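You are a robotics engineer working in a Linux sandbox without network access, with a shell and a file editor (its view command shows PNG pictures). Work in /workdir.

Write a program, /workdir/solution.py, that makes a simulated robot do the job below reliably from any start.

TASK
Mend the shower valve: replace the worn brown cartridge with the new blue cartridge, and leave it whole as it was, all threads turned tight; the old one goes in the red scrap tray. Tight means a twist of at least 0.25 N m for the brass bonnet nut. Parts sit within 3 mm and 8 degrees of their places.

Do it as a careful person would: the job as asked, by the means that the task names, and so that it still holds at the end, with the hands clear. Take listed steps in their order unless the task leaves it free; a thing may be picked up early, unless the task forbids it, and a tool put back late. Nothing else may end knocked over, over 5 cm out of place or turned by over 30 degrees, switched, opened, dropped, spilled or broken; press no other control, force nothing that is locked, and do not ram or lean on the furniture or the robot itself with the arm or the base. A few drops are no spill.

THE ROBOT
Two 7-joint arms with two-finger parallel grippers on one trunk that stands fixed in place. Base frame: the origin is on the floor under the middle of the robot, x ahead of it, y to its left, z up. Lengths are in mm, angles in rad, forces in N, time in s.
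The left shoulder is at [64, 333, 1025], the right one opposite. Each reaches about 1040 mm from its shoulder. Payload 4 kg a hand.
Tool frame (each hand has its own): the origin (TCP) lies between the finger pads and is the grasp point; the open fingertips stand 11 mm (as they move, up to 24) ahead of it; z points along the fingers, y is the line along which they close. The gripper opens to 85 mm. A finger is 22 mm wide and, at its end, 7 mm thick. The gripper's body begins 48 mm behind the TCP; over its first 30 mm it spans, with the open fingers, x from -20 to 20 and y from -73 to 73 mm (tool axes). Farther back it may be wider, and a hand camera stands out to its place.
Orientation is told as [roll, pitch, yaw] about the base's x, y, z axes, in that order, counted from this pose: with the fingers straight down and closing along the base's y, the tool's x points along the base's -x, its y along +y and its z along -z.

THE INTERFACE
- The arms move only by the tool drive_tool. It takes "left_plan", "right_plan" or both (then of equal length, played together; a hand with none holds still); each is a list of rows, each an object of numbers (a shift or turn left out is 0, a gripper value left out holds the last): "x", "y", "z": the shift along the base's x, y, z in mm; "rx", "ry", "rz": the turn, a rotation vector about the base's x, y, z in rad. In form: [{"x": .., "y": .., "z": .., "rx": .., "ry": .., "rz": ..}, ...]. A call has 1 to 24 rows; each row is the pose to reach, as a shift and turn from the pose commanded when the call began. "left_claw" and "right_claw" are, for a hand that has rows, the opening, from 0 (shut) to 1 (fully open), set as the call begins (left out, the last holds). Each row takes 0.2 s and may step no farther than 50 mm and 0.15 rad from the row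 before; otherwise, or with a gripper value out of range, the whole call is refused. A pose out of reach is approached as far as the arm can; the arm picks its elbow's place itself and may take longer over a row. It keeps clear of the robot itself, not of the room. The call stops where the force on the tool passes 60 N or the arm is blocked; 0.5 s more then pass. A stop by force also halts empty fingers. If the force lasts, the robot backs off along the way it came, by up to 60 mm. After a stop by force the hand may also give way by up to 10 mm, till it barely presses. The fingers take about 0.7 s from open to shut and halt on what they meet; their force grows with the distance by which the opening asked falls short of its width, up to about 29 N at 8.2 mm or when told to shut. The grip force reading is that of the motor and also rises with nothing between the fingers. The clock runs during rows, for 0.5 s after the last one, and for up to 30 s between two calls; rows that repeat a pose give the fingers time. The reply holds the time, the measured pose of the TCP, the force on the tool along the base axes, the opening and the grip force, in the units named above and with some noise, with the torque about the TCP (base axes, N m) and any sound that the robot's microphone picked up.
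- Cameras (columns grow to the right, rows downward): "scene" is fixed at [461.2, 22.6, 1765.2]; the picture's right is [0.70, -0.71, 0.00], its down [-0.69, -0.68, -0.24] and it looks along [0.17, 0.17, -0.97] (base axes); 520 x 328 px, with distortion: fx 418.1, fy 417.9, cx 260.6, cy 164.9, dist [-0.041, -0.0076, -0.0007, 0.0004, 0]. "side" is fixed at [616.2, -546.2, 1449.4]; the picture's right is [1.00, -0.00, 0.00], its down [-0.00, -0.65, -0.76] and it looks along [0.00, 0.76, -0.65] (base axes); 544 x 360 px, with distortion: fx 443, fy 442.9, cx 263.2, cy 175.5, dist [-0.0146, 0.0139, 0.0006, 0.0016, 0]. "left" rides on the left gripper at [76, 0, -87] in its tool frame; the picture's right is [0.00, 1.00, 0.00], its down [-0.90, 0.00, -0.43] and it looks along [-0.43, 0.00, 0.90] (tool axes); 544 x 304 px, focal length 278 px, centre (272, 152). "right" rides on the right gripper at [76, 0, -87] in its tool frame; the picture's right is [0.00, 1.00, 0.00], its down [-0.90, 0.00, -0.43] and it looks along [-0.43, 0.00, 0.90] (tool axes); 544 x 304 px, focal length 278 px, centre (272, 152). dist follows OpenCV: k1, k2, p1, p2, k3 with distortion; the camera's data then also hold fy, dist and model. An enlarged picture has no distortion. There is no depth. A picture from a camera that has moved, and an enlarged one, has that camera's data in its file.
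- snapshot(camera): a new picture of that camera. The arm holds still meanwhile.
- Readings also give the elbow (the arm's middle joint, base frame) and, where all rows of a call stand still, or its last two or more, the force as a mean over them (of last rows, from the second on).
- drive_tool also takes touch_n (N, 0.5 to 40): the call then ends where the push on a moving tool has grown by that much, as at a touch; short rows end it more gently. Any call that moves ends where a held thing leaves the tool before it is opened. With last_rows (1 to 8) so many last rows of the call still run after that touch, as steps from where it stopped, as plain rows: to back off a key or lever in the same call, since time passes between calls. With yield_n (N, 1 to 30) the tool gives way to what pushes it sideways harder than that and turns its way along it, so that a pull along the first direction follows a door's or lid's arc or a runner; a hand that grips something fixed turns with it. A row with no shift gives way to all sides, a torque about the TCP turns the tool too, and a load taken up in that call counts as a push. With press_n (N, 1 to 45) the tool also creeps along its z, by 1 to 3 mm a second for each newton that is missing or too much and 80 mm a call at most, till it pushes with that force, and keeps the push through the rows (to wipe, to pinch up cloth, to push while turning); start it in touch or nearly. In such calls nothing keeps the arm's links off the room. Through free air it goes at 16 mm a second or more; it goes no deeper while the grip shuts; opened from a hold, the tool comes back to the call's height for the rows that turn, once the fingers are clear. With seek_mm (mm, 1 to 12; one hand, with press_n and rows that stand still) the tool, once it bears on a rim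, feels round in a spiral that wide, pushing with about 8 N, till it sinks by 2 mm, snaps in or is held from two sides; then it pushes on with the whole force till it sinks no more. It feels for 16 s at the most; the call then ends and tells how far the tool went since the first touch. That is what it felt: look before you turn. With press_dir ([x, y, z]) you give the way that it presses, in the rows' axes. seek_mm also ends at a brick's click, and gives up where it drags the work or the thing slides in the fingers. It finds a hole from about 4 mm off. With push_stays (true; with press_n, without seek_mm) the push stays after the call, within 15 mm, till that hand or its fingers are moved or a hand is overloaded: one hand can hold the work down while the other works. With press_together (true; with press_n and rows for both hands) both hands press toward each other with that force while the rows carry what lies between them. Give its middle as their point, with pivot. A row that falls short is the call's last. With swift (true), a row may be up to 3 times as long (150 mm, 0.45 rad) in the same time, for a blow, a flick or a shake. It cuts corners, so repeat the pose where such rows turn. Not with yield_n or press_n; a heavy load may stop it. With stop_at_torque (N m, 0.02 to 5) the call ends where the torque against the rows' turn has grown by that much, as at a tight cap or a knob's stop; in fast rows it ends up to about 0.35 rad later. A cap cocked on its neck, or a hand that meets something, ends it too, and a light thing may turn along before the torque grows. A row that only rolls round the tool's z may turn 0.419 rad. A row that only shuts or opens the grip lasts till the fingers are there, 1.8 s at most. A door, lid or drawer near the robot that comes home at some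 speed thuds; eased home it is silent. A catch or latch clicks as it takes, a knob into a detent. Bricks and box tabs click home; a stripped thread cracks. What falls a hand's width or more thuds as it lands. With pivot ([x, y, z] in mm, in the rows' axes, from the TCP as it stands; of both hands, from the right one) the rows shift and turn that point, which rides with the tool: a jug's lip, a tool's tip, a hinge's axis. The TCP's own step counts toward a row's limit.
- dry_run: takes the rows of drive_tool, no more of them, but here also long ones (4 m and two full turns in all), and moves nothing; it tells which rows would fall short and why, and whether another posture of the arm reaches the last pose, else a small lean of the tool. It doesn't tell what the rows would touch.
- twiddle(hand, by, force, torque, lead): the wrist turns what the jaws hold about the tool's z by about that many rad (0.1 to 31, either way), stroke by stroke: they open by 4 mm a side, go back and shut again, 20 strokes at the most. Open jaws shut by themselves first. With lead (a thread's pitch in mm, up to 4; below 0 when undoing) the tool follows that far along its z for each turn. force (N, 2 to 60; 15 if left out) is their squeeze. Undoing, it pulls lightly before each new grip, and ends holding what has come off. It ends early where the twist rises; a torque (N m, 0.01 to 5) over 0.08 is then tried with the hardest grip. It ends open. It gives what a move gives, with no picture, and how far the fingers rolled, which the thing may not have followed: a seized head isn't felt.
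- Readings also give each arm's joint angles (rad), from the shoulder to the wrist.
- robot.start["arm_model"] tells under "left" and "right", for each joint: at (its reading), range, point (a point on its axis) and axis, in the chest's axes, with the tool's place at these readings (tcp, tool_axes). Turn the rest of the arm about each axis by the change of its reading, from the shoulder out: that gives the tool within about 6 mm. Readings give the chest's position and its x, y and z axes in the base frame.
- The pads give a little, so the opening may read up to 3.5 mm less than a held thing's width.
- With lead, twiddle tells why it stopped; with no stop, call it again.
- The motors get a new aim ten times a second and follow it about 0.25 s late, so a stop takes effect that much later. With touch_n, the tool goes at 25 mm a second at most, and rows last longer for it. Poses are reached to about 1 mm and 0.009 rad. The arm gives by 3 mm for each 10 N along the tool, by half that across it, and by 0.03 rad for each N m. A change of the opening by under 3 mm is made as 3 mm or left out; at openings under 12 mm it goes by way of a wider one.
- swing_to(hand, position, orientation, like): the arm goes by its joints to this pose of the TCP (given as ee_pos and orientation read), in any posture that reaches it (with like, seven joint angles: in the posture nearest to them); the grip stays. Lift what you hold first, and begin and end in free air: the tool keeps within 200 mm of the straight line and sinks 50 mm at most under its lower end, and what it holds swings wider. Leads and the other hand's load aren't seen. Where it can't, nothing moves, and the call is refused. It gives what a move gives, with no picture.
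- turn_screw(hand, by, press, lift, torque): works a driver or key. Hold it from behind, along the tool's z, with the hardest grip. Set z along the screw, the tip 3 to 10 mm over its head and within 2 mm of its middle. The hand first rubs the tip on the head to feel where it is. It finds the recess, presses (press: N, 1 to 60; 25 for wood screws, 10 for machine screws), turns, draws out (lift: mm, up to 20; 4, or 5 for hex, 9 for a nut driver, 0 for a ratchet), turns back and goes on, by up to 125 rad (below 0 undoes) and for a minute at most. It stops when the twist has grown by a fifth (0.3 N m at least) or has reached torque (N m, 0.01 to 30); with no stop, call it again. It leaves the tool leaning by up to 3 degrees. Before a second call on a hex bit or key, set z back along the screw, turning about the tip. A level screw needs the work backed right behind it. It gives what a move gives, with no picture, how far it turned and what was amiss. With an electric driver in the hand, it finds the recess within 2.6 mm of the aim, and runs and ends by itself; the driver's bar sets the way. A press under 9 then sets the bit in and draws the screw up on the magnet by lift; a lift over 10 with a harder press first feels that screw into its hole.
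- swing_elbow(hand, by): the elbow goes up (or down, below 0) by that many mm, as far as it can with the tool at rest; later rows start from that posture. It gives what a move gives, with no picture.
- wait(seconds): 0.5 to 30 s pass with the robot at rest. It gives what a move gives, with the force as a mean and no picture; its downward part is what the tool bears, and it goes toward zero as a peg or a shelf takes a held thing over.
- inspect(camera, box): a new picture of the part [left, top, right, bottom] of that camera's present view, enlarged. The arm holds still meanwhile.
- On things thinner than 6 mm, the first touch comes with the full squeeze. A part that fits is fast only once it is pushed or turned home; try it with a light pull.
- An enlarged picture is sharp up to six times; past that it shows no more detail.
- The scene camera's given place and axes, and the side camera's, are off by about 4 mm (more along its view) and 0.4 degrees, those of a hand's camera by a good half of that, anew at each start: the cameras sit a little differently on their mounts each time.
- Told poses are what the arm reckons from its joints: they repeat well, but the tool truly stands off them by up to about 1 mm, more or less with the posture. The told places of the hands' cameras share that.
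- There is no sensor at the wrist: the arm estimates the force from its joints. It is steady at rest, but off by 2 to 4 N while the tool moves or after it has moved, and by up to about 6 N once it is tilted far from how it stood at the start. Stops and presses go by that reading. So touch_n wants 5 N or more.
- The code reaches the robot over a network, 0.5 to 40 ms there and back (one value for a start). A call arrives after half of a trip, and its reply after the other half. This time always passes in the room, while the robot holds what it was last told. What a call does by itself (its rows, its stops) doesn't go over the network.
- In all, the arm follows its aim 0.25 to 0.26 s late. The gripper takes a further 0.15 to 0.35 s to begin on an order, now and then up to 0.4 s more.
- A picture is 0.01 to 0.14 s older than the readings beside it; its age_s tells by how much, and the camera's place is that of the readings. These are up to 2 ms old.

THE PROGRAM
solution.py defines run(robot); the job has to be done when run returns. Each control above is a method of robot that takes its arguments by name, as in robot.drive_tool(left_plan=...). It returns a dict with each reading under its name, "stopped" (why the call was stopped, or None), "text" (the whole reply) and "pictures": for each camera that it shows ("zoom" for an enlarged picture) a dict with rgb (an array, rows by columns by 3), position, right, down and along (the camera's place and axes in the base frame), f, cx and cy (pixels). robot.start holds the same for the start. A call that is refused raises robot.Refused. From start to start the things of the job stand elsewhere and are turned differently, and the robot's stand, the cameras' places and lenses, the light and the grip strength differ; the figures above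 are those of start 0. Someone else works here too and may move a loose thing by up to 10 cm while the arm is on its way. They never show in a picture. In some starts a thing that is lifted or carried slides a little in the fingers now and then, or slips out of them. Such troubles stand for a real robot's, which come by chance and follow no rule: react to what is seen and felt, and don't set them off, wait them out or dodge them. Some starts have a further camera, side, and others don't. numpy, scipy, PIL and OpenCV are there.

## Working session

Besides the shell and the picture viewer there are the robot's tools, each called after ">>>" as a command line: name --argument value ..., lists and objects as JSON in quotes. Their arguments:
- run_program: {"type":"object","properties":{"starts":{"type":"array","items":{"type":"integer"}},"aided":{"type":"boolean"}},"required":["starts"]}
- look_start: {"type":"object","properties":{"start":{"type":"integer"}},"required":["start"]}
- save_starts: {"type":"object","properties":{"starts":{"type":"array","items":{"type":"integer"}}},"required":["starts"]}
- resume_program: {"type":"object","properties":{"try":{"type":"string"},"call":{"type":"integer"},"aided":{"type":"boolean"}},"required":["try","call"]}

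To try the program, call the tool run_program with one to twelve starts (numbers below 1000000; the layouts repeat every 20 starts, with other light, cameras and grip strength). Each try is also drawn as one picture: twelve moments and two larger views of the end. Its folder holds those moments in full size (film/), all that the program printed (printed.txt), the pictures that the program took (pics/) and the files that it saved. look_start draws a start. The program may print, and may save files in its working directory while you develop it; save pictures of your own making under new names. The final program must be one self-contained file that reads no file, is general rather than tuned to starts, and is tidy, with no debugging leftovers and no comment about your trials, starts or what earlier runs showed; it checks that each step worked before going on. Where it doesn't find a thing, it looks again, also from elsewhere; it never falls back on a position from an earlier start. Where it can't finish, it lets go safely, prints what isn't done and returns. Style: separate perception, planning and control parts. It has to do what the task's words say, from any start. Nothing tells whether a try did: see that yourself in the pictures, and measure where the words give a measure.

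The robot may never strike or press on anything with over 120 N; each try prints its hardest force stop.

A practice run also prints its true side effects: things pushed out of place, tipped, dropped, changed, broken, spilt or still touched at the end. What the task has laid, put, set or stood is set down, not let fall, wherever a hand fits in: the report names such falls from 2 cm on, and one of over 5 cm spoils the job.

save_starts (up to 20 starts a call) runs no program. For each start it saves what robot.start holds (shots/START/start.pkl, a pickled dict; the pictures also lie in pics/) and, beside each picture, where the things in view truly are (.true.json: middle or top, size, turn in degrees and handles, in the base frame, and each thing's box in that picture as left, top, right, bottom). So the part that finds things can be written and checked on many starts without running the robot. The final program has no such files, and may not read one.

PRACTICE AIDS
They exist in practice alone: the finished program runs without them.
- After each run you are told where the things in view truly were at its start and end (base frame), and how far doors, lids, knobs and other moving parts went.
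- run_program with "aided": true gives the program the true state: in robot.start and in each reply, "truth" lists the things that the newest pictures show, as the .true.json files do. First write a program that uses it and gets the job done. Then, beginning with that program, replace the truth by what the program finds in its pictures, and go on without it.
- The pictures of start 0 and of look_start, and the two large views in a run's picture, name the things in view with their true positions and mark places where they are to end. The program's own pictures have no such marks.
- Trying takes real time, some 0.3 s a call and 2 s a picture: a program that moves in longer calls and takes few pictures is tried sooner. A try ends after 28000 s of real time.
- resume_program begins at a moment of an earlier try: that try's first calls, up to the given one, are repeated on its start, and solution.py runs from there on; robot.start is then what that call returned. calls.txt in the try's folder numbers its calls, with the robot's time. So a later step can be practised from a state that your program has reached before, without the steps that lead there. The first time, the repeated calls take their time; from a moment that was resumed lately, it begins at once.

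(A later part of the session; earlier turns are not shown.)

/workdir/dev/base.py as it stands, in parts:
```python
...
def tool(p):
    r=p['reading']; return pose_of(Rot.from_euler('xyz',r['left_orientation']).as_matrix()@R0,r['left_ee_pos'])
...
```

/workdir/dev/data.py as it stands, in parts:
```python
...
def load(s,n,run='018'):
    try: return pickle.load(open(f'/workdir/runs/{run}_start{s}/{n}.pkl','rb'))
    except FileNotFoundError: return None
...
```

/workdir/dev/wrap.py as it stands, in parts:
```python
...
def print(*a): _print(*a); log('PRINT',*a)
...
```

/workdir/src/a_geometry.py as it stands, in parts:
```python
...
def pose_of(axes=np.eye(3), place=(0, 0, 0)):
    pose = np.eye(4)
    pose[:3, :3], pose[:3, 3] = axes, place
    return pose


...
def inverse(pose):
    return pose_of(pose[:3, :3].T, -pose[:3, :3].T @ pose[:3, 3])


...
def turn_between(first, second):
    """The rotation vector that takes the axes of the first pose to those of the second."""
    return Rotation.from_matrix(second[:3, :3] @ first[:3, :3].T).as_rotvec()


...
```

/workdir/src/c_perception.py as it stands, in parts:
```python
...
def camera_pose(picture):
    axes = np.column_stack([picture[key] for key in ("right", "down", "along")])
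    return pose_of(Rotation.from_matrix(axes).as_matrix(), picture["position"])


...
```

```bash
cd /workdir/dev && python3 -c "
from base import *
M=pose_of(np.array([[0,1,0],[-.9026,0,-.4305],[-.4305,0,.9026]]).T,[75.85,0,-86.6])
for s in (4,17,7):
    D=[];A=[]
    for n in [f'{k}{i}' for k in('whole','noh','nos','bore','handle','plate') for i in range(4)]+['survey0','survey1']:
        p=load(s,n); T=camera_pose(p)@inverse(M); D.append((T-tool(p))[:3,3]); A.append(np.degrees(turn_between(tool(p),T)))
    D=np.array(D); print(s); print(D.T.round(1)); print(np.mean(A,0),np.std(A,0))
"

```

```text
4
[[-0.3 -0.1 -0.1 -0.2 -0.3  0.1 -0.1 -0.5 -0.  -0.2 -0.1 -0.5 -0.3 -0.3 -0.1 -0.2  0.1  0.1 -0.  -0.4 -0.2 -0.3  0.2 -0.4 -0.4  0. ]
 [ 0.9  1.2  1.4  1.1  1.1  1.   0.8  1.1  1.   0.9  0.8  1.4  1.1  1.2  0.8  1.3  1.   0.9  0.6  1.   1.4  1.2  0.6  1.   1.3  1.2]
 [ 0.2  0.3 -0.  -0.4 -0.1  0.1 -0.  -0.  -0.  -0.1  0.1 -0.1  0.  -0.1  0.3  0.3 -0.2 -0.1  0.3 -0.2 -0.2 -0.2  0.3 -0.1 -0.1  0.2]]
[ 0.06  0.03 -0.05] [0.04 0.04 0.04]
17
[[-0.9 -0.9 -0.9 -0.9 -0.9 -0.9 -1.  -0.8 -0.8 -1.  -0.9 -0.7 -0.8 -1.1 -1.3 -0.9 -0.9 -1.3 -1.  -0.4 -0.7 -1.  -1.1 -0.6 -1.1 -1.3]
 [ 0.   0.8  0.6  0.   0.3  0.8  0.4  0.3  0.3  0.4  0.4  0.4  0.5  0.5 -0.1  0.1  0.3  0.4  0.3  0.   0.2  0.4  0.1  0.2  0.4  0.5]
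 [ 0.1 -0.  -0.1 -0.1  0.1  0.1  0.1 -0.  -0.1  0.2  0.1  0.1  0.5  0.2 -0.   0.1  0.4 -0.   0.3 -0.1 -0.   0.   0.  -0.2 -0.2 -0.3]]
[0.03 0.04 0.12] [0.04 0.05 0.03]
7
[[-0.1 -0.2 -0.1 -0.  -0.4 -0.2 -0.  -0.   0.   0.2 -0.1 -0.1 -0.2  0.2 -0.3  0.1 -0.4 -0.3 -0.3  0.1 -0.3 -0.2 -0.1  0.1 -0.4 -0.2]
 [ 1.2  1.2  0.6  0.7  0.6  1.   1.1  0.7  0.7  0.8  0.7  0.9  1.   1.3  0.8  1.   0.8  1.3  0.7  0.8  0.9  1.2  1.   0.8  0.8  1. ]
 [-0.2  0.   0.1  0.1  0.3  0.1 -0.1 -0.1  0.3  0.2 -0.1  0.1  0.2  0.3  0.  -0.2 -0.1  0.1  0.2 -0.1 -0.2 -0.4 -0.2 -0.2 -0.2 -0.2]]
[-0.01 -0.02  0.05] [0.04 0.03 0.03]
```

```bash
cd /workdir && wc -l src/*.py dev/*.py && cat src/a_geometry.py src/b_parts.py
```

```text
  191 src/a_geometry.py
  110 src/b_parts.py
  236 src/c_perception.py
  204 src/d_bench.py
  236 src/e_plan.py
  116 src/f_control.py
  419 src/g_job.py
   25 dev/base.py
   12 dev/cal0.py
   23 dev/data.py
   42 dev/dims.py
   28 dev/hough.py
   22 dev/inhand.py
   18 dev/opt.py
   24 dev/ov.py
   14 dev/t_bench.py
   12 dev/t_hue.py
   18 dev/t_plan.py
   14 dev/t_valve.py
   11 dev/wood.py
   71 dev/wrap.py
 1846 total
"""Replaces the cartridge of a shower valve with the robot's left arm.

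The file runs from the general to the particular: geometry, the parts, perception, planning,
control and the job. Lengths are in mm, angles in rad, and a pose is a 4 x 4 matrix.
"""
import functools
import itertools
from collections import namedtuple

import cv2
import numpy as np
from scipy import ndimage
from scipy.spatial.transform import Rotation

# ======================================================================================
# Geometry
# ======================================================================================

X, Y, Z = np.eye(3)


def unit(vectors):
    return vectors / (np.linalg.norm(vectors, axis=-1, keepdims=True) + 1e-12)


def wrap(angle, period=2 * np.pi):
    return (angle + period / 2) % period - period / 2


def pose_of(axes=np.eye(3), place=(0, 0, 0)):
    pose = np.eye(4)
    pose[:3, :3], pose[:3, 3] = axes, place
    return pose


def shift(vector):
    return pose_of(place=vector)


def turn(vector, about=np.zeros(3)):
    """The turn by a rotation vector about a point."""
    axes = Rotation.from_rotvec(vector).as_matrix()
    return pose_of(axes, about - axes @ about)


def upright(place, yaw=0.0):
    return shift(place) @ turn(Z * yaw)


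def inverse(pose):
    return pose_of(pose[:3, :3].T, -pose[:3, :3].T @ pose[:3, 3])


def apply(pose, points):
    return np.asarray(points, float) @ pose[:3, :3].T + pose[:3, 3]


def turn_between(first, second):
    """The rotation vector that takes the axes of the first pose to those of the second."""
    return Rotation.from_matrix(second[:3, :3] @ first[:3, :3].T).as_rotvec()


def dot(first, second):
    return (first * second).sum(-1)


def angle_between(first, second):
    return np.arccos(np.clip(dot(unit(first), unit(second)), -1, 1))


def angle_about(axis, first, second):
    return np.arctan2(dot(axis, np.cross(first, second)), dot(first, second))


def yaw_of(pose):
    return np.arctan2(pose[1, 0], pose[0, 0])


def tilt_of(pose):
    return angle_between(pose[..., :3, 2], Z)


def levelled(pose):
    """The pose with its z set upright by the least turn."""
    axis = np.cross(pose[:3, 2], Z)
    return turn(unit(axis) * tilt_of(pose), pose[:3, 3]) @ pose


def between(start, end, share):
    place = start[:3, 3] + share * (end[:3, 3] - start[:3, 3])
    return pose_of(turn(share * turn_between(start, end))[:3, :3] @ start[:3, :3], place)


def steps(limit, step):
    """From -limit to limit."""
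    return np.arange(-round(limit / step), round(limit / step) + 1) * step


def round_about(count):
    return wrap(np.arange(count) * 2 * np.pi / count)


def grid(*ranges):
    return np.stack(np.meshgrid(*ranges, indexing="ij"), -1).reshape(-1, len(ranges))


def circle(centre, radius, spacing):
    """Points of a level circle, and their tangents."""
    angles = np.linspace(0, 2 * np.pi, max(12, int(2 * np.pi * radius / spacing)), endpoint=False)
    outward = np.stack([np.cos(angles), np.sin(angles), 0 * angles], -1)
    return np.asarray(centre) + radius * outward, np.cross(Z, outward)


def segment(start, end, spacing):
    """Points of a straight line, and their tangents."""
    start, end = np.asarray(start, float), np.asarray(end, float)
    count = max(2, int(np.linalg.norm(end - start) / spacing))
    shares = (np.arange(count)[:, None] + 0.5) / count
    return start + shares * (end - start), np.tile(unit(end - start), (count, 1))


class Shape:
    """A body turned about z, with boxes (ranges of x, y and z) added to it.

    Each corner of the outline is a radius, a height, and whether it shows as an edge. Marks are
    level circles (centre, radius) that can be seen on the body.
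    """

    CELL = 0.25

    def __init__(self, outline=(), boxes=(), marks=(), spacing=2.0):
        self.outline = np.array(outline, float).reshape(-1, 3)[:, :2]
        self.boxes = np.array(boxes, float).reshape(-1, 3, 2)
        self.spacing = spacing
        lines = [circle(Z * height, radius, spacing) for radius, height, sharp in outline if sharp]
        lines += [circle(centre, radius, spacing) for centre, radius in marks]
        for box in self.boxes:
            pairs = itertools.combinations(itertools.product(*box), 2)
            lines += [segment(a, b, spacing) for a, b in pairs if np.count_nonzero(np.subtract(a, b)) == 1]
        self.points, self.tangents = (np.concatenate(part) for part in zip(*lines))
        self.middle = (self.points.min(0) + self.points.max(0)) / 2
        self.radius = np.linalg.norm(self.points - self.middle, axis=1).max()
        if len(self.outline):
            self._section = self._draw_section()

    def _draw_section(self):
        """Signed distances to the outline, on a raster that begins 40 mm below the foot."""
        cells = (self.outline + [0, 40]) / self.CELL
        inside = np.zeros((cells.max(0) + 160).astype(int)[::-1], np.uint8)
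        cv2.fillPoly(inside, [np.round(cells * 8).astype(np.int32)], 1, shift=3)
        outer, inner = (cv2.distanceTransform(side, cv2.DIST_L2, 5) for side in (1 - inside, inside))
        return (outer - inner) * self.CELL

    def pieces(self):
        """Sets of points on the surface, each of a convex piece of the body."""
        pieces, spacing = [], self.spacing
        for (r0, z0), (r1, z1) in zip(self.outline, np.roll(self.outline, -1, 0)):
            line = np.linspace((r0, z0), (r1, z1), 2 + int(np.hypot(r1 - r0, z1 - z0) / spacing))
            pieces.append(np.concatenate([circle(Z * height, radius, spacing)[0] for radius, height in line]))
        for box in self.boxes:
            points = grid(*(np.linspace(low, high, 2 + int((high - low) / spacing)) for low, high in box))
            pieces.append(points[np.isclose(points[..., None], box).any((1, 2))])
        return pieces

    def cloud(self):
        return np.concatenate(self.pieces)

    def distance(self, points):
        """Signed distance from the surface: below 0 inside."""
        nearest = np.full(points.shape[:-1], 40.0)
        if len(self.outline):
            rows = np.round((points[..., 2] + 40) / self.CELL).astype(int)
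            columns = np.round(np.hypot(points[..., 0], points[..., 1]) / self.CELL).astype(int)
            last_row, last_column = np.array(self._section.shape) - 1
            nearest = self._section[np.clip(rows, 0, last_row), np.minimum(columns, last_column)]
        for box in self.boxes:
            nearest = np.minimum(nearest, np.maximum(box[:, 0] - points, points - box[:, 1]).max(-1))
        return nearest

    def edges(self, eye):
        """Points and tangents of the rims, corners and contours, hidden or not, seen from a point."""
        lines = [(self.points, self.tangents)]
        bearing, reach = np.arctan2(eye[1], eye[0]), np.hypot(eye[0], eye[1])
        for (r0, z0), (r1, z1) in zip(self.outline, self.outline[1:]):
            if z1 - z0 > 4 and abs(r1 - r0) < 1 and reach > r0:
                for angle in bearing + np.arccos(r0 / reach) * np.array([1, -1]):
                    outward = np.array([np.cos(angle), np.sin(angle), 0])
                    lines.append(segment(r0 * outward + z0 * Z, r1 * outward + z1 * Z, self.spacing))
        return (np.concatenate(part) for part in zip(*lines))
from a_geometry import *  # dev
# ======================================================================================
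# The parts and the hand. A part's frame lies in the middle of its foot, x towards lever or key.
# ======================================================================================

HANDLE_SHAPE = Shape(
    [(0, 0, 0), (16, 0, 1), (15.6, 27.9, 1), (13.9, 30, 1), (0, 30, 0)],
    boxes=[(15, 74, -6.3, 6.3, 18.5, 25.8)],
    marks=[((0, 5.2, 30.1), 3.1), ((0, -5.2, 30.1), 3.1)])
PLATE_SHAPE = Shape([(25.3, 0, 1), (65, 0, 1), (65, 2.5, 1), (28, 7, 0), (28, 19.7, 1), (25.3, 19.7, 1)],
                    spacing=3)
SLEEVE_SHAPE = Shape([(22, 0, 1), (28.9, 0, 1), (28.9, 4.2, 1), (24.7, 4.2, 0), (24.7, 41, 1), (23.4, 44.7, 1),
                      (20, 46, 0), (9.3, 46, 1), (9.3, 41.3, 1), (22, 41.3, 0)])
NUT_SHAPE = Shape([(17, 0, 1), (20.8, 0, 1), (20.8, 27, 1), (19.8, 28, 1), (9.3, 28, 1), (9.3, 24.3, 1),
                   (17, 24.3, 0)])
CARTRIDGE_OUTLINE = [(0, 0, 0), (12.1, 0, 1), (12.1, 48, 1), (8.5, 48, 0), (8.5, 57.7, 1), (0, 57.7, 0)]
STEM_BOX, KEY_BOX = (-4.3, 4.3, -4.3, 4.3, 57.7, 86), (11.5, 15.6, -3, 3, 26, 46)
KEY_SHAPE = Shape(boxes=[KEY_BOX], spacing=0.7)
OLD_SHAPE = Shape(CARTRIDGE_OUTLINE, [STEM_BOX, KEY_BOX], spacing=1.5)
NEW_SHAPE = Shape(CARTRIDGE_OUTLINE, [STEM_BOX, KEY_BOX], spacing=1.5,
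                  marks=[((0, 0, height), 12.3) for height in (6.7, 8.5, 17.7, 19.5)])
BODY_SHAPE = Shape([(0, -20, 0), (29, -20, 0), (29, 0.2, 1), (16.4, 0.2, 0), (16.4, 16.8, 1), (15, 17.3, 1),
                    (12.6, 17.3, 1), (12.6, -16, 0), (0, -16, 0)])
STAND_SHAPE = Shape(boxes=[(-71, 71, -88, 88, -70, -40), (-13, 13, -111, 111, -70, -62), (-11, 11, -87, 87, -40, -7),
                           (-57, 40, -11, 11, -40, -7)], spacing=3)
TRAY_SHAPE = Shape(boxes=[(-60, 60, -50, 50, 0, 4), (-62, -56, -52, 52, 0, 28), (56, 62, -52, 52, 0, 28),
                          (-62, 62, -52, -46, 0, 28), (-62, 62, 46, 52, 0, 28)], spacing=3)
WRIST_SHAPE = Shape(boxes=[(-36, 36, -36, 36, -145, -85), (-52, -30, -15, 15, -118, -82), (30, 96, -15, 15, -125, -83),
                           (-42, 70, -44, 44, -165, -130), (-43, 43, -43, 43, -350, -165)], spacing=12)

VALVE_HEIGHT = 70  # of the flange, where the valve's frame lies, above the table
TRAY_FLOOR = 4
THREAD_PITCH, THREAD_LENGTH = 1.5, 6.4
FULL_OPENING = 85

# A way to hold a part: round this centre, closing along one of these axes, the fingertips past
# the centre by one of these depths.
Hold = namedtuple("Hold", "centre axes width depths cost")


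def across(count):
    return [turn(Z * angle)[:3, 1] for angle in round_about(count)]


class Part:
    """A loose part. Seat and entry are heights of its foot in the valve's frame: when it is home,
    and where it first meets what guides it there."""

    def __init__(self, name, shape, colour, seat, entry, holds, is_round=False, push=0, least_score=0.5):
        self.name, self.shape, self.colour, self.seat, self.entry = name, shape, colour, seat, entry
        self.holds, self.is_round, self.push, self.least_score = holds, is_round, push, least_score
        self.is_keyed = shape in (OLD_SHAPE, NEW_SHAPE)
        self.pose = None

    @property
    def middle(self):
        return apply(self.pose, self.shape.middle)

    def solid(self):
        """Points of the part with its hollows filled."""
        return np.concatenate([self.shape.cloud[::5] * (share, share, 1) for share in np.linspace(0, 1, 6)])

    def laid(self, attitude, place):
        """Its pose, so turned, with its middle over this place and its lowest point at that height."""
        lowest = apply(attitude, self.shape.points)[:, 2].min()
        return shift(place - np.r_[apply(attitude, self.shape.middle)[:2], lowest]) @ attitude

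    def attitudes(self):
        """The ways in which it may lie on the table, upright first."""
        on_side = turn(Y * np.pi / 2)
        if self.is_keyed:
            return [np.eye(4)] + [on_side @ turn(Z * spin) for spin in (np.pi / 2, np.pi, -np.pi / 2)]
        if self.is_round:
            return [np.eye(4), turn(Y * np.pi), on_side]
        return [np.eye(4), turn(X * np.pi)] + [turn(Y * 0.13) @ turn(X * side * np.pi / 2) for side in (1, -1)]


def make_parts():
    cartridge_holds = [Hold((0, 0, 70), across(4), 8.6, (10, 7, 4), 0), Hold((0, 0, 28), across(12), 24.2, (8, 3), 2)]
    return [
        Part("handle", HANDLE_SHAPE, "pale", 46, 70,
             [Hold((0, 0, 15), [Y, -Y], 32, (11, 6), 0), Hold((0, 0, 15), across(12), 32, (11, 6), 0.6),
              Hold((30, 0, 22), [Y, -Y], 12.6, (10, 4), 1.5), Hold((0, 0, 15), [Z, -Z], 30, (8, 3), 1),
              Hold((32, 0, 22.2), [Z, -Z], 7.3, (8, 3), 1), Hold((50, 0, 22.2), [Z, -Z], 7.3, (6, 2), 1.5)]),
        Part("trim plate", PLATE_SHAPE, "pale", 4, 46, [Hold((0, 0, 15), across(12), 56, (5.5, 3), 0)], is_round=True),
        Part("sleeve", SLEEVE_SHAPE, "pale", 0, 36, [Hold((0, 0, 26), across(12), 49.4, (12, 6), 0)], is_round=True),
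        Part("bonnet nut", NUT_SHAPE, "brass", 8, 17.5, [Hold((0, 0, 15), across(12), 41.6, (10, 5, 1), 0)],
             is_round=True),
        Part("old cartridge", OLD_SHAPE, "pale", -16, 17.3, cartridge_holds, least_score=0.38),
        Part("new cartridge", NEW_SHAPE, "blue", -16, 17.3, cartridge_holds, push=40, least_score=0.45)]


def fingertips_ahead(opening):
    return 24.3 - 13.3 * (opening / FULL_OPENING) ** 2


@functools.lru_cache(maxsize=None)
def finger_shape(opening):
    """Both fingers with their links, in the tool frame."""
    tip, half = fingertips_ahead(opening), opening / 2
    finger = [(11.5, half, half + 9, tip - 8, tip), (11.5, half, half + 16, tip - 38, tip - 8),
              (18, half, half + 33, tip - 62, tip - 35), (20, 0, 53 + half / 2, -105, -48)]
    boxes = [(-x, x, *sorted((side * y0, side * y1)), z0, z1) for x, y0, y1, z0, z1 in finger for side in (1, -1)]
    return Shape(boxes=boxes, spacing=6)


@functools.lru_cache(maxsize=None)
def hand_cloud(opening):
    return np.concatenate([finger_shape(opening).cloud, WRIST_SHAPE.cloud])
```

```bash
cd /workdir && cat src/c_perception.py src/d_bench.py
```

```text
from b_parts import *  # dev
# ======================================================================================
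# Perception: pictures, and fitting the edges of a shape to them
# ======================================================================================

RAY_STEPS = np.r_[np.arange(1.0, 12), np.arange(12, 130, 3.0)]


def camera_pose(picture):
    axes = np.column_stack([picture[key] for key in ("right", "down", "along")])
    return pose_of(Rotation.from_matrix(axes).as_matrix(), picture["position"])


class View:
    """A picture, its camera, and the screens (shape, pose) that may hide things in it."""

    def __init__(self, picture, mount_error=np.eye(4), screens=()):
        self.told = camera_pose(picture)
        self.pose = self.told @ mount_error
        self.focus, self.centre = picture["f"], np.array([picture["cx"], picture["cy"]])
        self.screens = list(screens)
        self.rgb = np.asarray(picture["rgb"], np.float32)
        self.size = np.array(self.rgb.shape[1::-1])
        self.tone = np.log(self.rgb + 0.2 * self.rgb.mean())
        self._fields, self._tones = {}, {}

    @property
    def eye(self):
        return self.pose[:3, 3]

    def project(self, points, pose=None):
        local = apply(inverse(self.pose if pose is None else pose), points)
        return self.centre + self.focus * local[..., :2] / np.maximum(local[..., 2:], 1.0)

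    def point_at(self, pixel, height):
        """The point at this height that a pixel shows."""
        ray = self.pose[:3, :3] @ np.r_[(pixel - self.centre) / self.focus, 1]
        return self.eye + ray * (height - self.eye[2]) / ray[2]

    def holds(self, pixels, border=2):
        return np.all((pixels >= border) & (pixels < self.size - 1 - border), -1)

    def read(self, image, points):
        """What an image of this view, at any scale, holds where the points show; 0 beyond it."""
        pixels = self.project(points)
        cells = (np.clip(pixels, 0, self.size - 1) + 0.5) * image.shape[1::-1] / self.size
        return image[cells[..., 1].astype(int), cells[..., 0].astype(int)] * self.holds(pixels, 0)

    def scale_at(self, point):
        """Pixels per mm."""
        return self.focus / max((point - self.eye) @ self.pose[:3, 2], 30.0)

    def silhouette(self, things, grow=0):
        mask = np.zeros(self.size[::-1], np.uint8)
        for shape, pose in things:
            for piece in shape.pieces:
                cv2.fillConvexPoly(mask, cv2.convexHull(np.round(self.project(apply(pose, piece))).astype(np.int32)), 1)
        return cv2.dilate(mask, np.ones((2 * grow + 1,) * 2, np.uint8)) > 0

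    def hidden(self, points, screens):
        rays = points[:, None] + unit(self.eye - points)[:, None] * RAY_STEPS[:, None]
        hidden = np.zeros(len(points), bool)
        for shape, pose in screens:
            local = apply(inverse(pose), rays[~hidden])
            if np.any(np.linalg.norm(local[:, ::4] - shape.middle, axis=-1) < shape.radius + 6):
                hidden[~hidden] = shape.distance(local).min(1) < -0.4
        return hidden

    def outline(self, shape, pose, screened=True, every=1):
        """The visible edge points of a shape, in its own frame, with their normals in the picture."""
        points, tangents = (part[::every] for part in shape.edges(apply(inverse(pose), self.eye)))
        pixels = self.project(apply(pose, points))
        along = self.project(apply(pose, points + 0.1 * tangents)) - pixels
        seen = self.holds(pixels) | (not screened)
        seen[seen] = ~self.hidden(apply(pose, points[seen]), [(shape, pose)] + (self.screens if screened else []))
        return points[seen], unit(along[seen])[:, ::-1] * [1, -1]

    def field(self, blur):
        """How clear an edge is at each place, as a complex number at twice its normal's angle.
        The more it is blurred, the smaller the image."""
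        blur = 2 ** (round(2 * np.log2(max(blur, 0.7))) / 2)
        if blur not in self._fields:
            tone = cv2.GaussianBlur(self.tone, (0, 0), max(0.4 * blur, 0.6))
            gx, gy = cv2.Sobel(tone, -1, 1, 0), cv2.Sobel(tone, -1, 0, 1)
            tensor = np.dstack([term.sum(2) for term in (gx * gx - gy * gy, 2 * gx * gy, gx * gx + gy * gy)])
            tensor = cv2.GaussianBlur(tensor, (0, 0), 0.7 * blur)
            field = tensor[..., :2] / (tensor[..., 2:] + 4 * np.median(tensor[..., 2]) + 1e-6)
            field = cv2.resize(field, tuple(int(n / max(0.6 * blur, 1)) for n in self.size))
            self._fields[blur] = field[..., 0] + 1j * field[..., 1]
        return self._fields[blur]

    def agreement(self, shape, pose, blur):
        """For each visible edge point of a shape, from -1 to 1: how well the picture shows it."""
        points, normals = self.outline(shape, pose)
        field = self.field(blur * self.scale_at(apply(pose, shape.middle)))
        return (self.read(field, apply(pose, points)) * (normals @ [1, -1j]) ** 2).real

    def response(self, shape, pose, shifts, blur, screened):
        """The sum of the agreements, roughly, for each shift of the shape; and their number."""
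        points, normals = self.outline(shape, pose, screened, every=max(1, round(blur)))
        middle = apply(pose, shape.middle)
        field = self.field(blur * self.scale_at(middle))
        cells = (self.project(apply(pose, points)) - self.project(middle)) * field.shape[1] / self.size[0]
        half = int(min(np.abs(cells).max(initial=0), max(field.shape))) + 1
        columns, rows = np.clip(np.round(cells).astype(int) + half, 0, 2 * half).T
        stamp = np.zeros((2 * half + 1,) * 2, np.complex64)
        np.add.at(stamp, (rows, columns), (normals @ [1, 1j]) ** 2)
        sums = sum(cv2.filter2D(part(field).copy(), -1, part(stamp).copy(), borderType=cv2.BORDER_CONSTANT)
                   for part in (np.real, np.imag))
        return self.read(sums, middle + shifts), len(points)

    def nearest_edges(self, pixels, normals, reach):
        """The edge that best suits each pixel within reach along its normal, and how clear it is."""
        step = max(round(reach / 10, 1), 0.4)
        offsets = np.arange(-12, 13) * step
        if step not in self._tones:
            self._tones[step] = cv2.GaussianBlur(self.tone, (0, 0), max(step, 0.7))
        lines = pixels[:, None] + offsets[:, None] * normals[:, None]
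        aside = (normals[:, ::-1] * [1, -1])[:, None] * max(2 * step, 1.5)
        profile = sum(cv2.remap(self._tones[step], (lines + side * aside).astype(np.float32), None, cv2.INTER_LINEAR,
                                borderMode=cv2.BORDER_REPLICATE) for side in (-1, 0, 1))
        slope = np.linalg.norm(profile[:, 2:] - profile[:, :-2], axis=2)
        before, here, after = slope[:, :-2], slope[:, 1:-1], slope[:, 2:]
        clarity = here ** 2 / (here ** 2 + 4 * np.median(here) ** 2 + 1e-9)
        merit = clarity * np.exp(-2 * (offsets[2:-2] / reach) ** 2) * ((here >= before) & (here > after))
        best = np.arange(len(pixels)), merit.argmax(1)
        offset = 0.5 * (before - after)[best] / np.minimum((before - 2 * here + after)[best], -1e-9)
        found = offsets[2:-2][best[1]] + step * np.clip(offset, -0.5, 0.5)
        return pixels + found[:, None] * normals, clarity[best] * (merit[best] > 0)


def motion(amounts, about=np.zeros(3)):
    """A shift (three amounts) and a turn about a point (three more)."""
    return shift(amounts[:3]) @ turn(amounts[3:], about)


def freedom_along(pose, sizes):
    """Shifts along and turns about the axes of a pose, of these expected sizes, as rows."""
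    rows = np.kron(np.eye(2), pose[:3, :3].T) * np.array(sizes)[:, None]
    return rows[np.array(sizes) > 0]


def match_edges(view, shape, pose, reach):
    """Pairs the shape's edges with the picture's. Gives a function of the shape's and the camera's
    pose that tells the misses in mm, and the pairs' weights."""
    points, normals = view.outline(shape, pose)
    if len(points) < 8:
        return (lambda *poses: np.zeros(0)), np.zeros(0)
    scale = view.scale_at(apply(pose, shape.middle))
    targets, weights = view.nearest_edges(view.project(apply(pose, points)), normals, max(reach * scale, 1.5))

    def misses(shape_pose, eye_pose=None):
        return ((view.project(apply(shape_pose, points), eye_pose) - targets) * normals).sum(1) / scale
    return misses, weights


def robust_solve(misses, weights, amounts, spread):
    """Gauss-Newton with Cauchy weights. The amounts are in units of their expected size."""
    miss, ones = misses(amounts), np.eye(len(amounts))
    slopes = np.stack([misses(amounts + 1e-3 * axis) - miss for axis in ones], 1) / 1e-3
    for _ in range(4):
        weighted = slopes.T * weights / (spread ** 2 + miss ** 2) / 8
        step = np.linalg.solve(weighted @ slopes + ones, weighted @ miss + amounts)
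        amounts, miss = amounts - step, miss - slopes @ step
    return amounts


def refine(views, shape, pose, freedom, reach=2.0):
    """The pose that best fits the pictures. Each row of freedom is a motion that it may make."""
    middle, amounts = apply(pose, shape.middle), np.zeros(len(freedom))

    def moved(by):
        return motion(by @ freedom, middle) @ pose

    for within in np.geomspace(reach, 0.6, 5):
        parts, weights = zip(*(match_edges(view, shape, moved(amounts), within) for view in views))
        amounts = robust_solve(lambda by: np.concatenate([part(moved(by)) for part in parts]),
                               np.concatenate(weights), amounts, within / 3)
    return moved(amounts)


def rate(views, shape, pose, blur=0.4):
    """The mean agreement of the shape's visible edges with the pictures."""
    agreements = np.concatenate([view.agreement(shape, pose, blur) for view in views])
    return agreements.sum() / max(len(agreements), 0.2 * len(shape.points))


def search(views, shape, poses, shifts, blur, keep, screened=False):
    """Tries each pose at each shift and gives the most promising ones that differ."""
    found = []
    for pose in poses:
        sums, counts = zip(*(view.response(shape, pose, shifts, blur, screened) for view in views))
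        scores = sum(sums) / (sum(counts) + 10)
        found.append((scores.max(), shift(shifts[scores.argmax()]) @ pose))
    kept, probes = [], shape.middle + shape.radius * np.eye(3)
    for _, pose in sorted(found, key=lambda entry: -entry[0]):
        if all(np.abs(apply(pose, probes) - apply(other, probes)).max() > blur for other in kept):
            kept.append(pose)
        if len(kept) == keep:
            break
    return kept


def best_fit(views, shape, poses, freedom, reach=2.0):
    """Refines each pose and gives the best score with its pose."""
    fits = [refine(views, shape, pose, freedom, reach) for pose in poses]
    return max(((rate(views, shape, fit), fit) for fit in fits), key=lambda entry: entry[0])


def calibrate(views, things):
    """Fits the error of the camera's mount along with things (shape, pose, freedom) that it saw
    from several sides. Gives that error and the things' poses."""
    sizes = np.array([3, 3, 3, 0.005, 0.005, 0.005])
    bounds = np.cumsum([6] + [len(freedom) for _, _, freedom in things])
    screens = [view.screens for view in views]

    def unpack(by):
        own, *others = np.split(by, bounds[:-1])
        return motion(own * sizes), [motion(amounts @ freedom, apply(pose, shape.middle)) @ pose
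                                     for amounts, (shape, pose, freedom) in zip(others, things)]

    def misses(by):
        error, poses = unpack(by)
        return np.concatenate([part(poses[index], view.told @ error) for view, index, part, _ in pairs])

    amounts = np.zeros(bounds[-1])
    for reach in np.geomspace(9, 0.6, 12):
        error, poses = unpack(amounts)
        pairs = []
        for view, own_screens in zip(views, screens):
            view.pose = view.told @ error
            for index, (shape, _, _) in enumerate(things):
                view.screens = own_screens + [(other[0], pose) for other, pose in zip(things, poses) if other[0] is not shape]
                pairs.append((view, index, *match_edges(view, shape, poses[index], reach)))
        amounts = robust_solve(misses, np.concatenate([pair[3] for pair in pairs]), amounts, reach / 3)
    return unpack(amounts)
from c_perception import *  # dev
# ======================================================================================
# Perception: the valve, the table, and where the parts are
# ======================================================================================


def locate_valve(views, guess):
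    """The score and the place of the valve's flange, found by the trim plate's rims."""
    poses = [upright(guess + Z * height) for height in steps(150, 12)]
    found = search(views, PLATE_SHAPE, poses, grid(steps(280, 3), steps(380, 3), [0]), blur=3, keep=4)
    score, plate = best_fit(views, PLATE_SHAPE, found, freedom_along(np.eye(4), (4, 4, 10, 0, 0, 0)), reach=5)
    return score, plate[:3, 3] - 4 * Z


def lever_yaw(view, foot):
    poses = [upright(foot, yaw) for yaw in round_about(72)]
    return yaw_of(search([view], HANDLE_SHAPE, poses, grid(steps(12, 1), steps(12, 1), [0]), blur=1.5, keep=1)[0])


def turned_to_key(views, part, pose):
    """The pose, turned by the quarter turns that put the key where the pictures show it."""
    def evidence(option):
        total = 0
        for view in views:
            screens, view.screens = view.screens, view.screens + [(part.shape, option)]
            total += (view.agreement(KEY_SHAPE, option, 0.35) - 0.15).sum()
            view.screens = screens
        return total
    return max((pose @ turn(Z * angle) for angle in round_about(4)), key=evidence)


def fit_freely(views, part, poses, reach):
    score, pose = best_fit(views, part.shape, poses, freedom_along(np.eye(4), (4, 4, 4, 0.1, 0.1, 0.1)), reach)
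    if part.is_keyed:
        pose = turned_to_key(views, part, pose)
    return best_fit(views, part.shape, [pose], freedom_along(np.eye(4), (2, 2, 2, 0.03, 0.03, 0.05)), 1.5)


def fit_near(views, part, guess):
    """The score and the pose of a part that lies about as guessed."""
    middle = apply(guess, part.shape.middle)
    poses = [turn(Z * yaw, middle) @ guess for yaw in ([0] if part.is_round else steps(0.3, 0.1))]
    shifts = grid(steps(12, 1), steps(12, 1), np.arange(-6, 30, 1.5))
    return fit_freely(views, part, [guess] + search(views, part.shape, poses, shifts, 1.2, 2, screened=True), 2.5)


def fit_slid(view, part):
    """The score and the pose of a part that may have been slid a little since it was last seen."""
    poses = [turn(Z * yaw, part.middle) @ part.pose for yaw in ([0] if part.is_round else steps(0.3, 0.1))]
    found = search([view], part.shape, poses, grid(steps(20, 1), steps(20, 1), [0]), 1.2, 2, screened=True)
    return best_fit([view], part.shape, [part.pose] + found, freedom_along(np.eye(4), (3, 3, 0, 0, 0, 0.05)))


def fit_held(view, part, tool, held):
    """The score and the pose in the tool frame of a part that may have slid between the fingers."""
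    poses = [tool @ shift(Z * slide) @ turn(Y * pitch) @ held for slide in (0, 7, 14, 21) for pitch in steps(0.24, 0.08)]
    shifts = grid(steps(6, 1), steps(1, 1), steps(4, 1)) @ tool[:3, :3].T
    found = search([view], part.shape, poses, shifts, 1.0, 3, screened=True)
    score, pose = best_fit([view], part.shape, [tool @ held] + found, freedom_along(tool, (3, 1, 4, 0.02, 0.1, 0.02)))
    return score, inverse(tool) @ pose


def fit_lying(views, part, place):
    """The score and the pose of a part that lies on the table near this place."""
    poses = [part.laid(turn(Z * yaw) @ attitude, place) for attitude in part.attitudes()
             for yaw in round_about(1 if part.is_round and abs(attitude[2, 2]) > 0.9 else 36)]
    return fit_freely(views, part, search(views, part.shape, poses, grid(steps(60, 2), steps(60, 2), [0, 4]), 2, 8), 4)


def fit_tumbled(views, part, place):
    """The score and the pose of a part that leans in any way near this place."""
    spins = round_about(1 if part.is_round or part.is_keyed else 18)
    attitudes = [turn(Z * yaw) @ turn(Y * tilt) @ turn(Z * spin) for tilt in np.linspace(0, np.pi, 11)
                 for yaw in round_about(1 + int(19 * np.sin(tilt))) for spin in spins]
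    poses = [shift(place - apply(attitude, part.shape.middle)) @ attitude for attitude in attitudes]
    shifts = grid(steps(45, 3), steps(45, 3), steps(40, 4))
    return fit_freely(views, part, search(views, part.shape, poses, shifts, 3, 16), 6)


def disc(radius):
    return cv2.getStructuringElement(cv2.MORPH_ELLIPSE, (2 * round(radius) + 1,) * 2)


class Bench:
    """What is known of the table and the things on it, as poses and as maps with x along the rows."""

    CELL = 3.0

    def __init__(self, valve, parts):
        self.valve, self.parts, self.tray = valve, parts, None
        xs, ys = valve[0, 3] + steps(360, self.CELL), valve[1, 3] + steps(510, self.CELL)
        self.places = grid(xs, ys).reshape(len(xs), len(ys), 2)
        self.wood, self.table, self.ground = None, None, None

    @property
    def level(self):
        return self.valve[2, 3] - VALVE_HEIGHT

    def seat_of(self, part):
        return self.valve @ shift(Z * part.seat)

    def is_on_axis(self, pose):
        return np.hypot(*(pose - self.valve)[:2, 3]) < 6 and tilt_of(pose) < 0.25

    def things(self, without=None):
        loose = [(part.shape, part.pose) for part in self.parts if part is not without and part.pose is not None]
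        tray = [] if self.tray is None else [(TRAY_SHAPE, self.tray)]
        return [(STAND_SHAPE, self.valve), (BODY_SHAPE, self.valve)] + tray + loose

    def points(self, heights):
        return np.dstack([self.places, np.broadcast_to(heights, self.places.shape[:2])])

    def cells(self, points):
        cells = ((points[..., :2] - self.places[0, 0]) / self.CELL + 0.5).astype(int)
        return tuple(np.clip(cells[..., axis], 0, self.places.shape[axis] - 1) for axis in (0, 1))

    def colours(self, view):
        """Masks of the picture by colour, told from that of the wood round the valve."""
        tone = np.log(cv2.GaussianBlur(view.rgb, (0, 0), 1.0) + 2)
        hues = [tone[..., 0] - tone[..., 1], tone[..., 1] - tone[..., 2]]
        if self.wood is None:
            ring = circle(np.r_[self.valve[:2, 3], self.level], 140, 4)[0]
            self.wood = [np.median(view.read(hue, ring[view.holds(view.project(ring))])) for hue in hues]
        red, yellow = (hue - wood for hue, wood in zip(hues, self.wood))
        masks = dict(pale=red + yellow < -0.27, blue=red + yellow < -1.2, red=(red > 0.45) & (red - yellow > 0.6),
                     brass=(yellow > 0.25) & (yellow - red > 0.33))
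        masks["wood"] = ~np.any(list(masks.values()), 0)
        masks["any"] = ~view.silhouette(view.screens, 2)
        return {name: mask & masks["any"] for name, mask in masks.items()}

    def find_tray(self, views):
        """Matches the tray's outline to what is red. Gives whether it was found."""
        points, redness = self.points(self.level + 18), 0
        for view in views:
            colours = self.colours(view)
            redness += view.read(2.0 * colours["red"] - colours["any"], points) / len(views)
        offsets, found = grid(steps(96, self.CELL), steps(96, self.CELL), [0]), []
        for yaw in round_about(48)[:24]:
            outside = (np.abs(apply(turn(-Z * yaw), offsets))[:, :2] - (62, 52)).max(1).reshape(65, 65)
            scores = cv2.filter2D(redness, -1, ((outside < 0) - 0.5 * ((outside > 0) & (outside < 15))) / (outside < 0).sum())
            best = np.unravel_index(scores.argmax(), scores.shape)
            found.append((scores[best], upright(np.r_[self.places[best], self.level], yaw)))
        score, tray = max(found, key=lambda entry: entry[0])
        if score > 0.4:
            self.tray = tray
        return score > 0.4

    def map_table(self, views):
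        """Finds the table's top, and gives a cautious height to all that is not known: to strange
        things on it, to what may rise behind it and to walls beside it."""
        points, clear = self.points(self.level), False
        for view in views:
            colours = self.colours(view)
            clear |= view.read(colours["wood"] | (view.silhouette(self.things(), 5) & colours["any"]), points)
        labels, _ = ndimage.label(cv2.morphologyEx(clear.astype(np.uint8), cv2.MORPH_CLOSE, disc(2)))
        top = labels == labels[self.cells(self.valve[:3, 3])]
        self.table = ndimage.binary_fill_holes(top)
        beyond = ndimage.distance_transform_edt(~self.table) * self.CELL
        heights = np.where(top, 0, np.where(self.table, 90, np.minimum(30 + 1.2 * beyond, 240)))
        front = np.argmax(self.table.mean(1) > 0.2)
        sides = np.flatnonzero(self.table.mean(0) > 0.1)[[0, -1]]
        heights[:front + 8][~self.table[:front + 8]] = 0
        heights[:, :max(sides[0] - 4, 0)] = heights[:, sides[1] + 5:] = 700
        self.ground = self.level + heights

    def heights(self, without=None, widen=3):
        """The map of heights, with each thing wider by so much."""
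        heights = self.ground.astype(np.float32)
        for shape, pose in self.things(without):
            points = apply(pose, shape.cloud)
            np.maximum.at(heights, self.cells(points), points[:, 2])
        return cv2.dilate(heights, disc(widen / self.CELL))

    def clearance(self, heights, cloud, poses):
        """For each pose, how far a cloud of points so posed stays above a map of heights."""
        gaps = []
        for batch in np.array_split(np.asarray(poses, np.float32), 1 + len(poses) // 100):
            points = cloud.astype(np.float32) @ batch[:, :3, :3].transpose(0, 2, 1) + batch[:, None, :3, 3]
            gaps.append((points[..., 2] - heights[self.cells(points)]).min(1))
        return np.concatenate(gaps)

    def leads(self, part, views, earlier_views, count=4):
        """Places where a part may lie: where its colour shows and no known thing explains it, and
        where the table looks other than it did."""
        surface = self.heights(part)
        points = self.points(np.where(self.ground > self.level, self.level, surface) + 15)
        alike = [(other.shape, other.pose) for other in self.parts
                 if other is not part and other.pose is not None and other.colour == part.colour]
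        alike += [(BODY_SHAPE, self.valve)] if part.colour == "brass" else []
        inland = cv2.erode(self.table.astype(np.uint8), disc(2))
        interest = np.zeros(inland.shape)
        for view, earlier in zip(views, earlier_views):
            colours = self.colours(view)
            interest += view.read(colours[part.colour] & ~view.silhouette(alike, 3), points) * inland
            now, before = (np.dstack([one.read(cv2.GaussianBlur(one.tone[..., channel], (0, 0), 1.5), points)
                                      for channel in range(3)]) for one in (view, earlier))
            seen = view.read(colours["any"], points) & earlier.read(self.colours(earlier)["any"], points)
            interest += np.clip(5 * np.abs(now - before).max(2) - 0.4, 0, 0.6) * seen
        interest = cv2.GaussianBlur(interest * cv2.dilate(inland, disc(15)), (0, 0), 10 / self.CELL)
        leads = []
        while len(leads) < count and interest.max() > 0.1:
            leads.append(points[np.unravel_index(interest.argmax(), interest.shape)])
            interest[np.linalg.norm(self.places - leads[-1][:2], axis=2) < 45] = 0
        return leads
```

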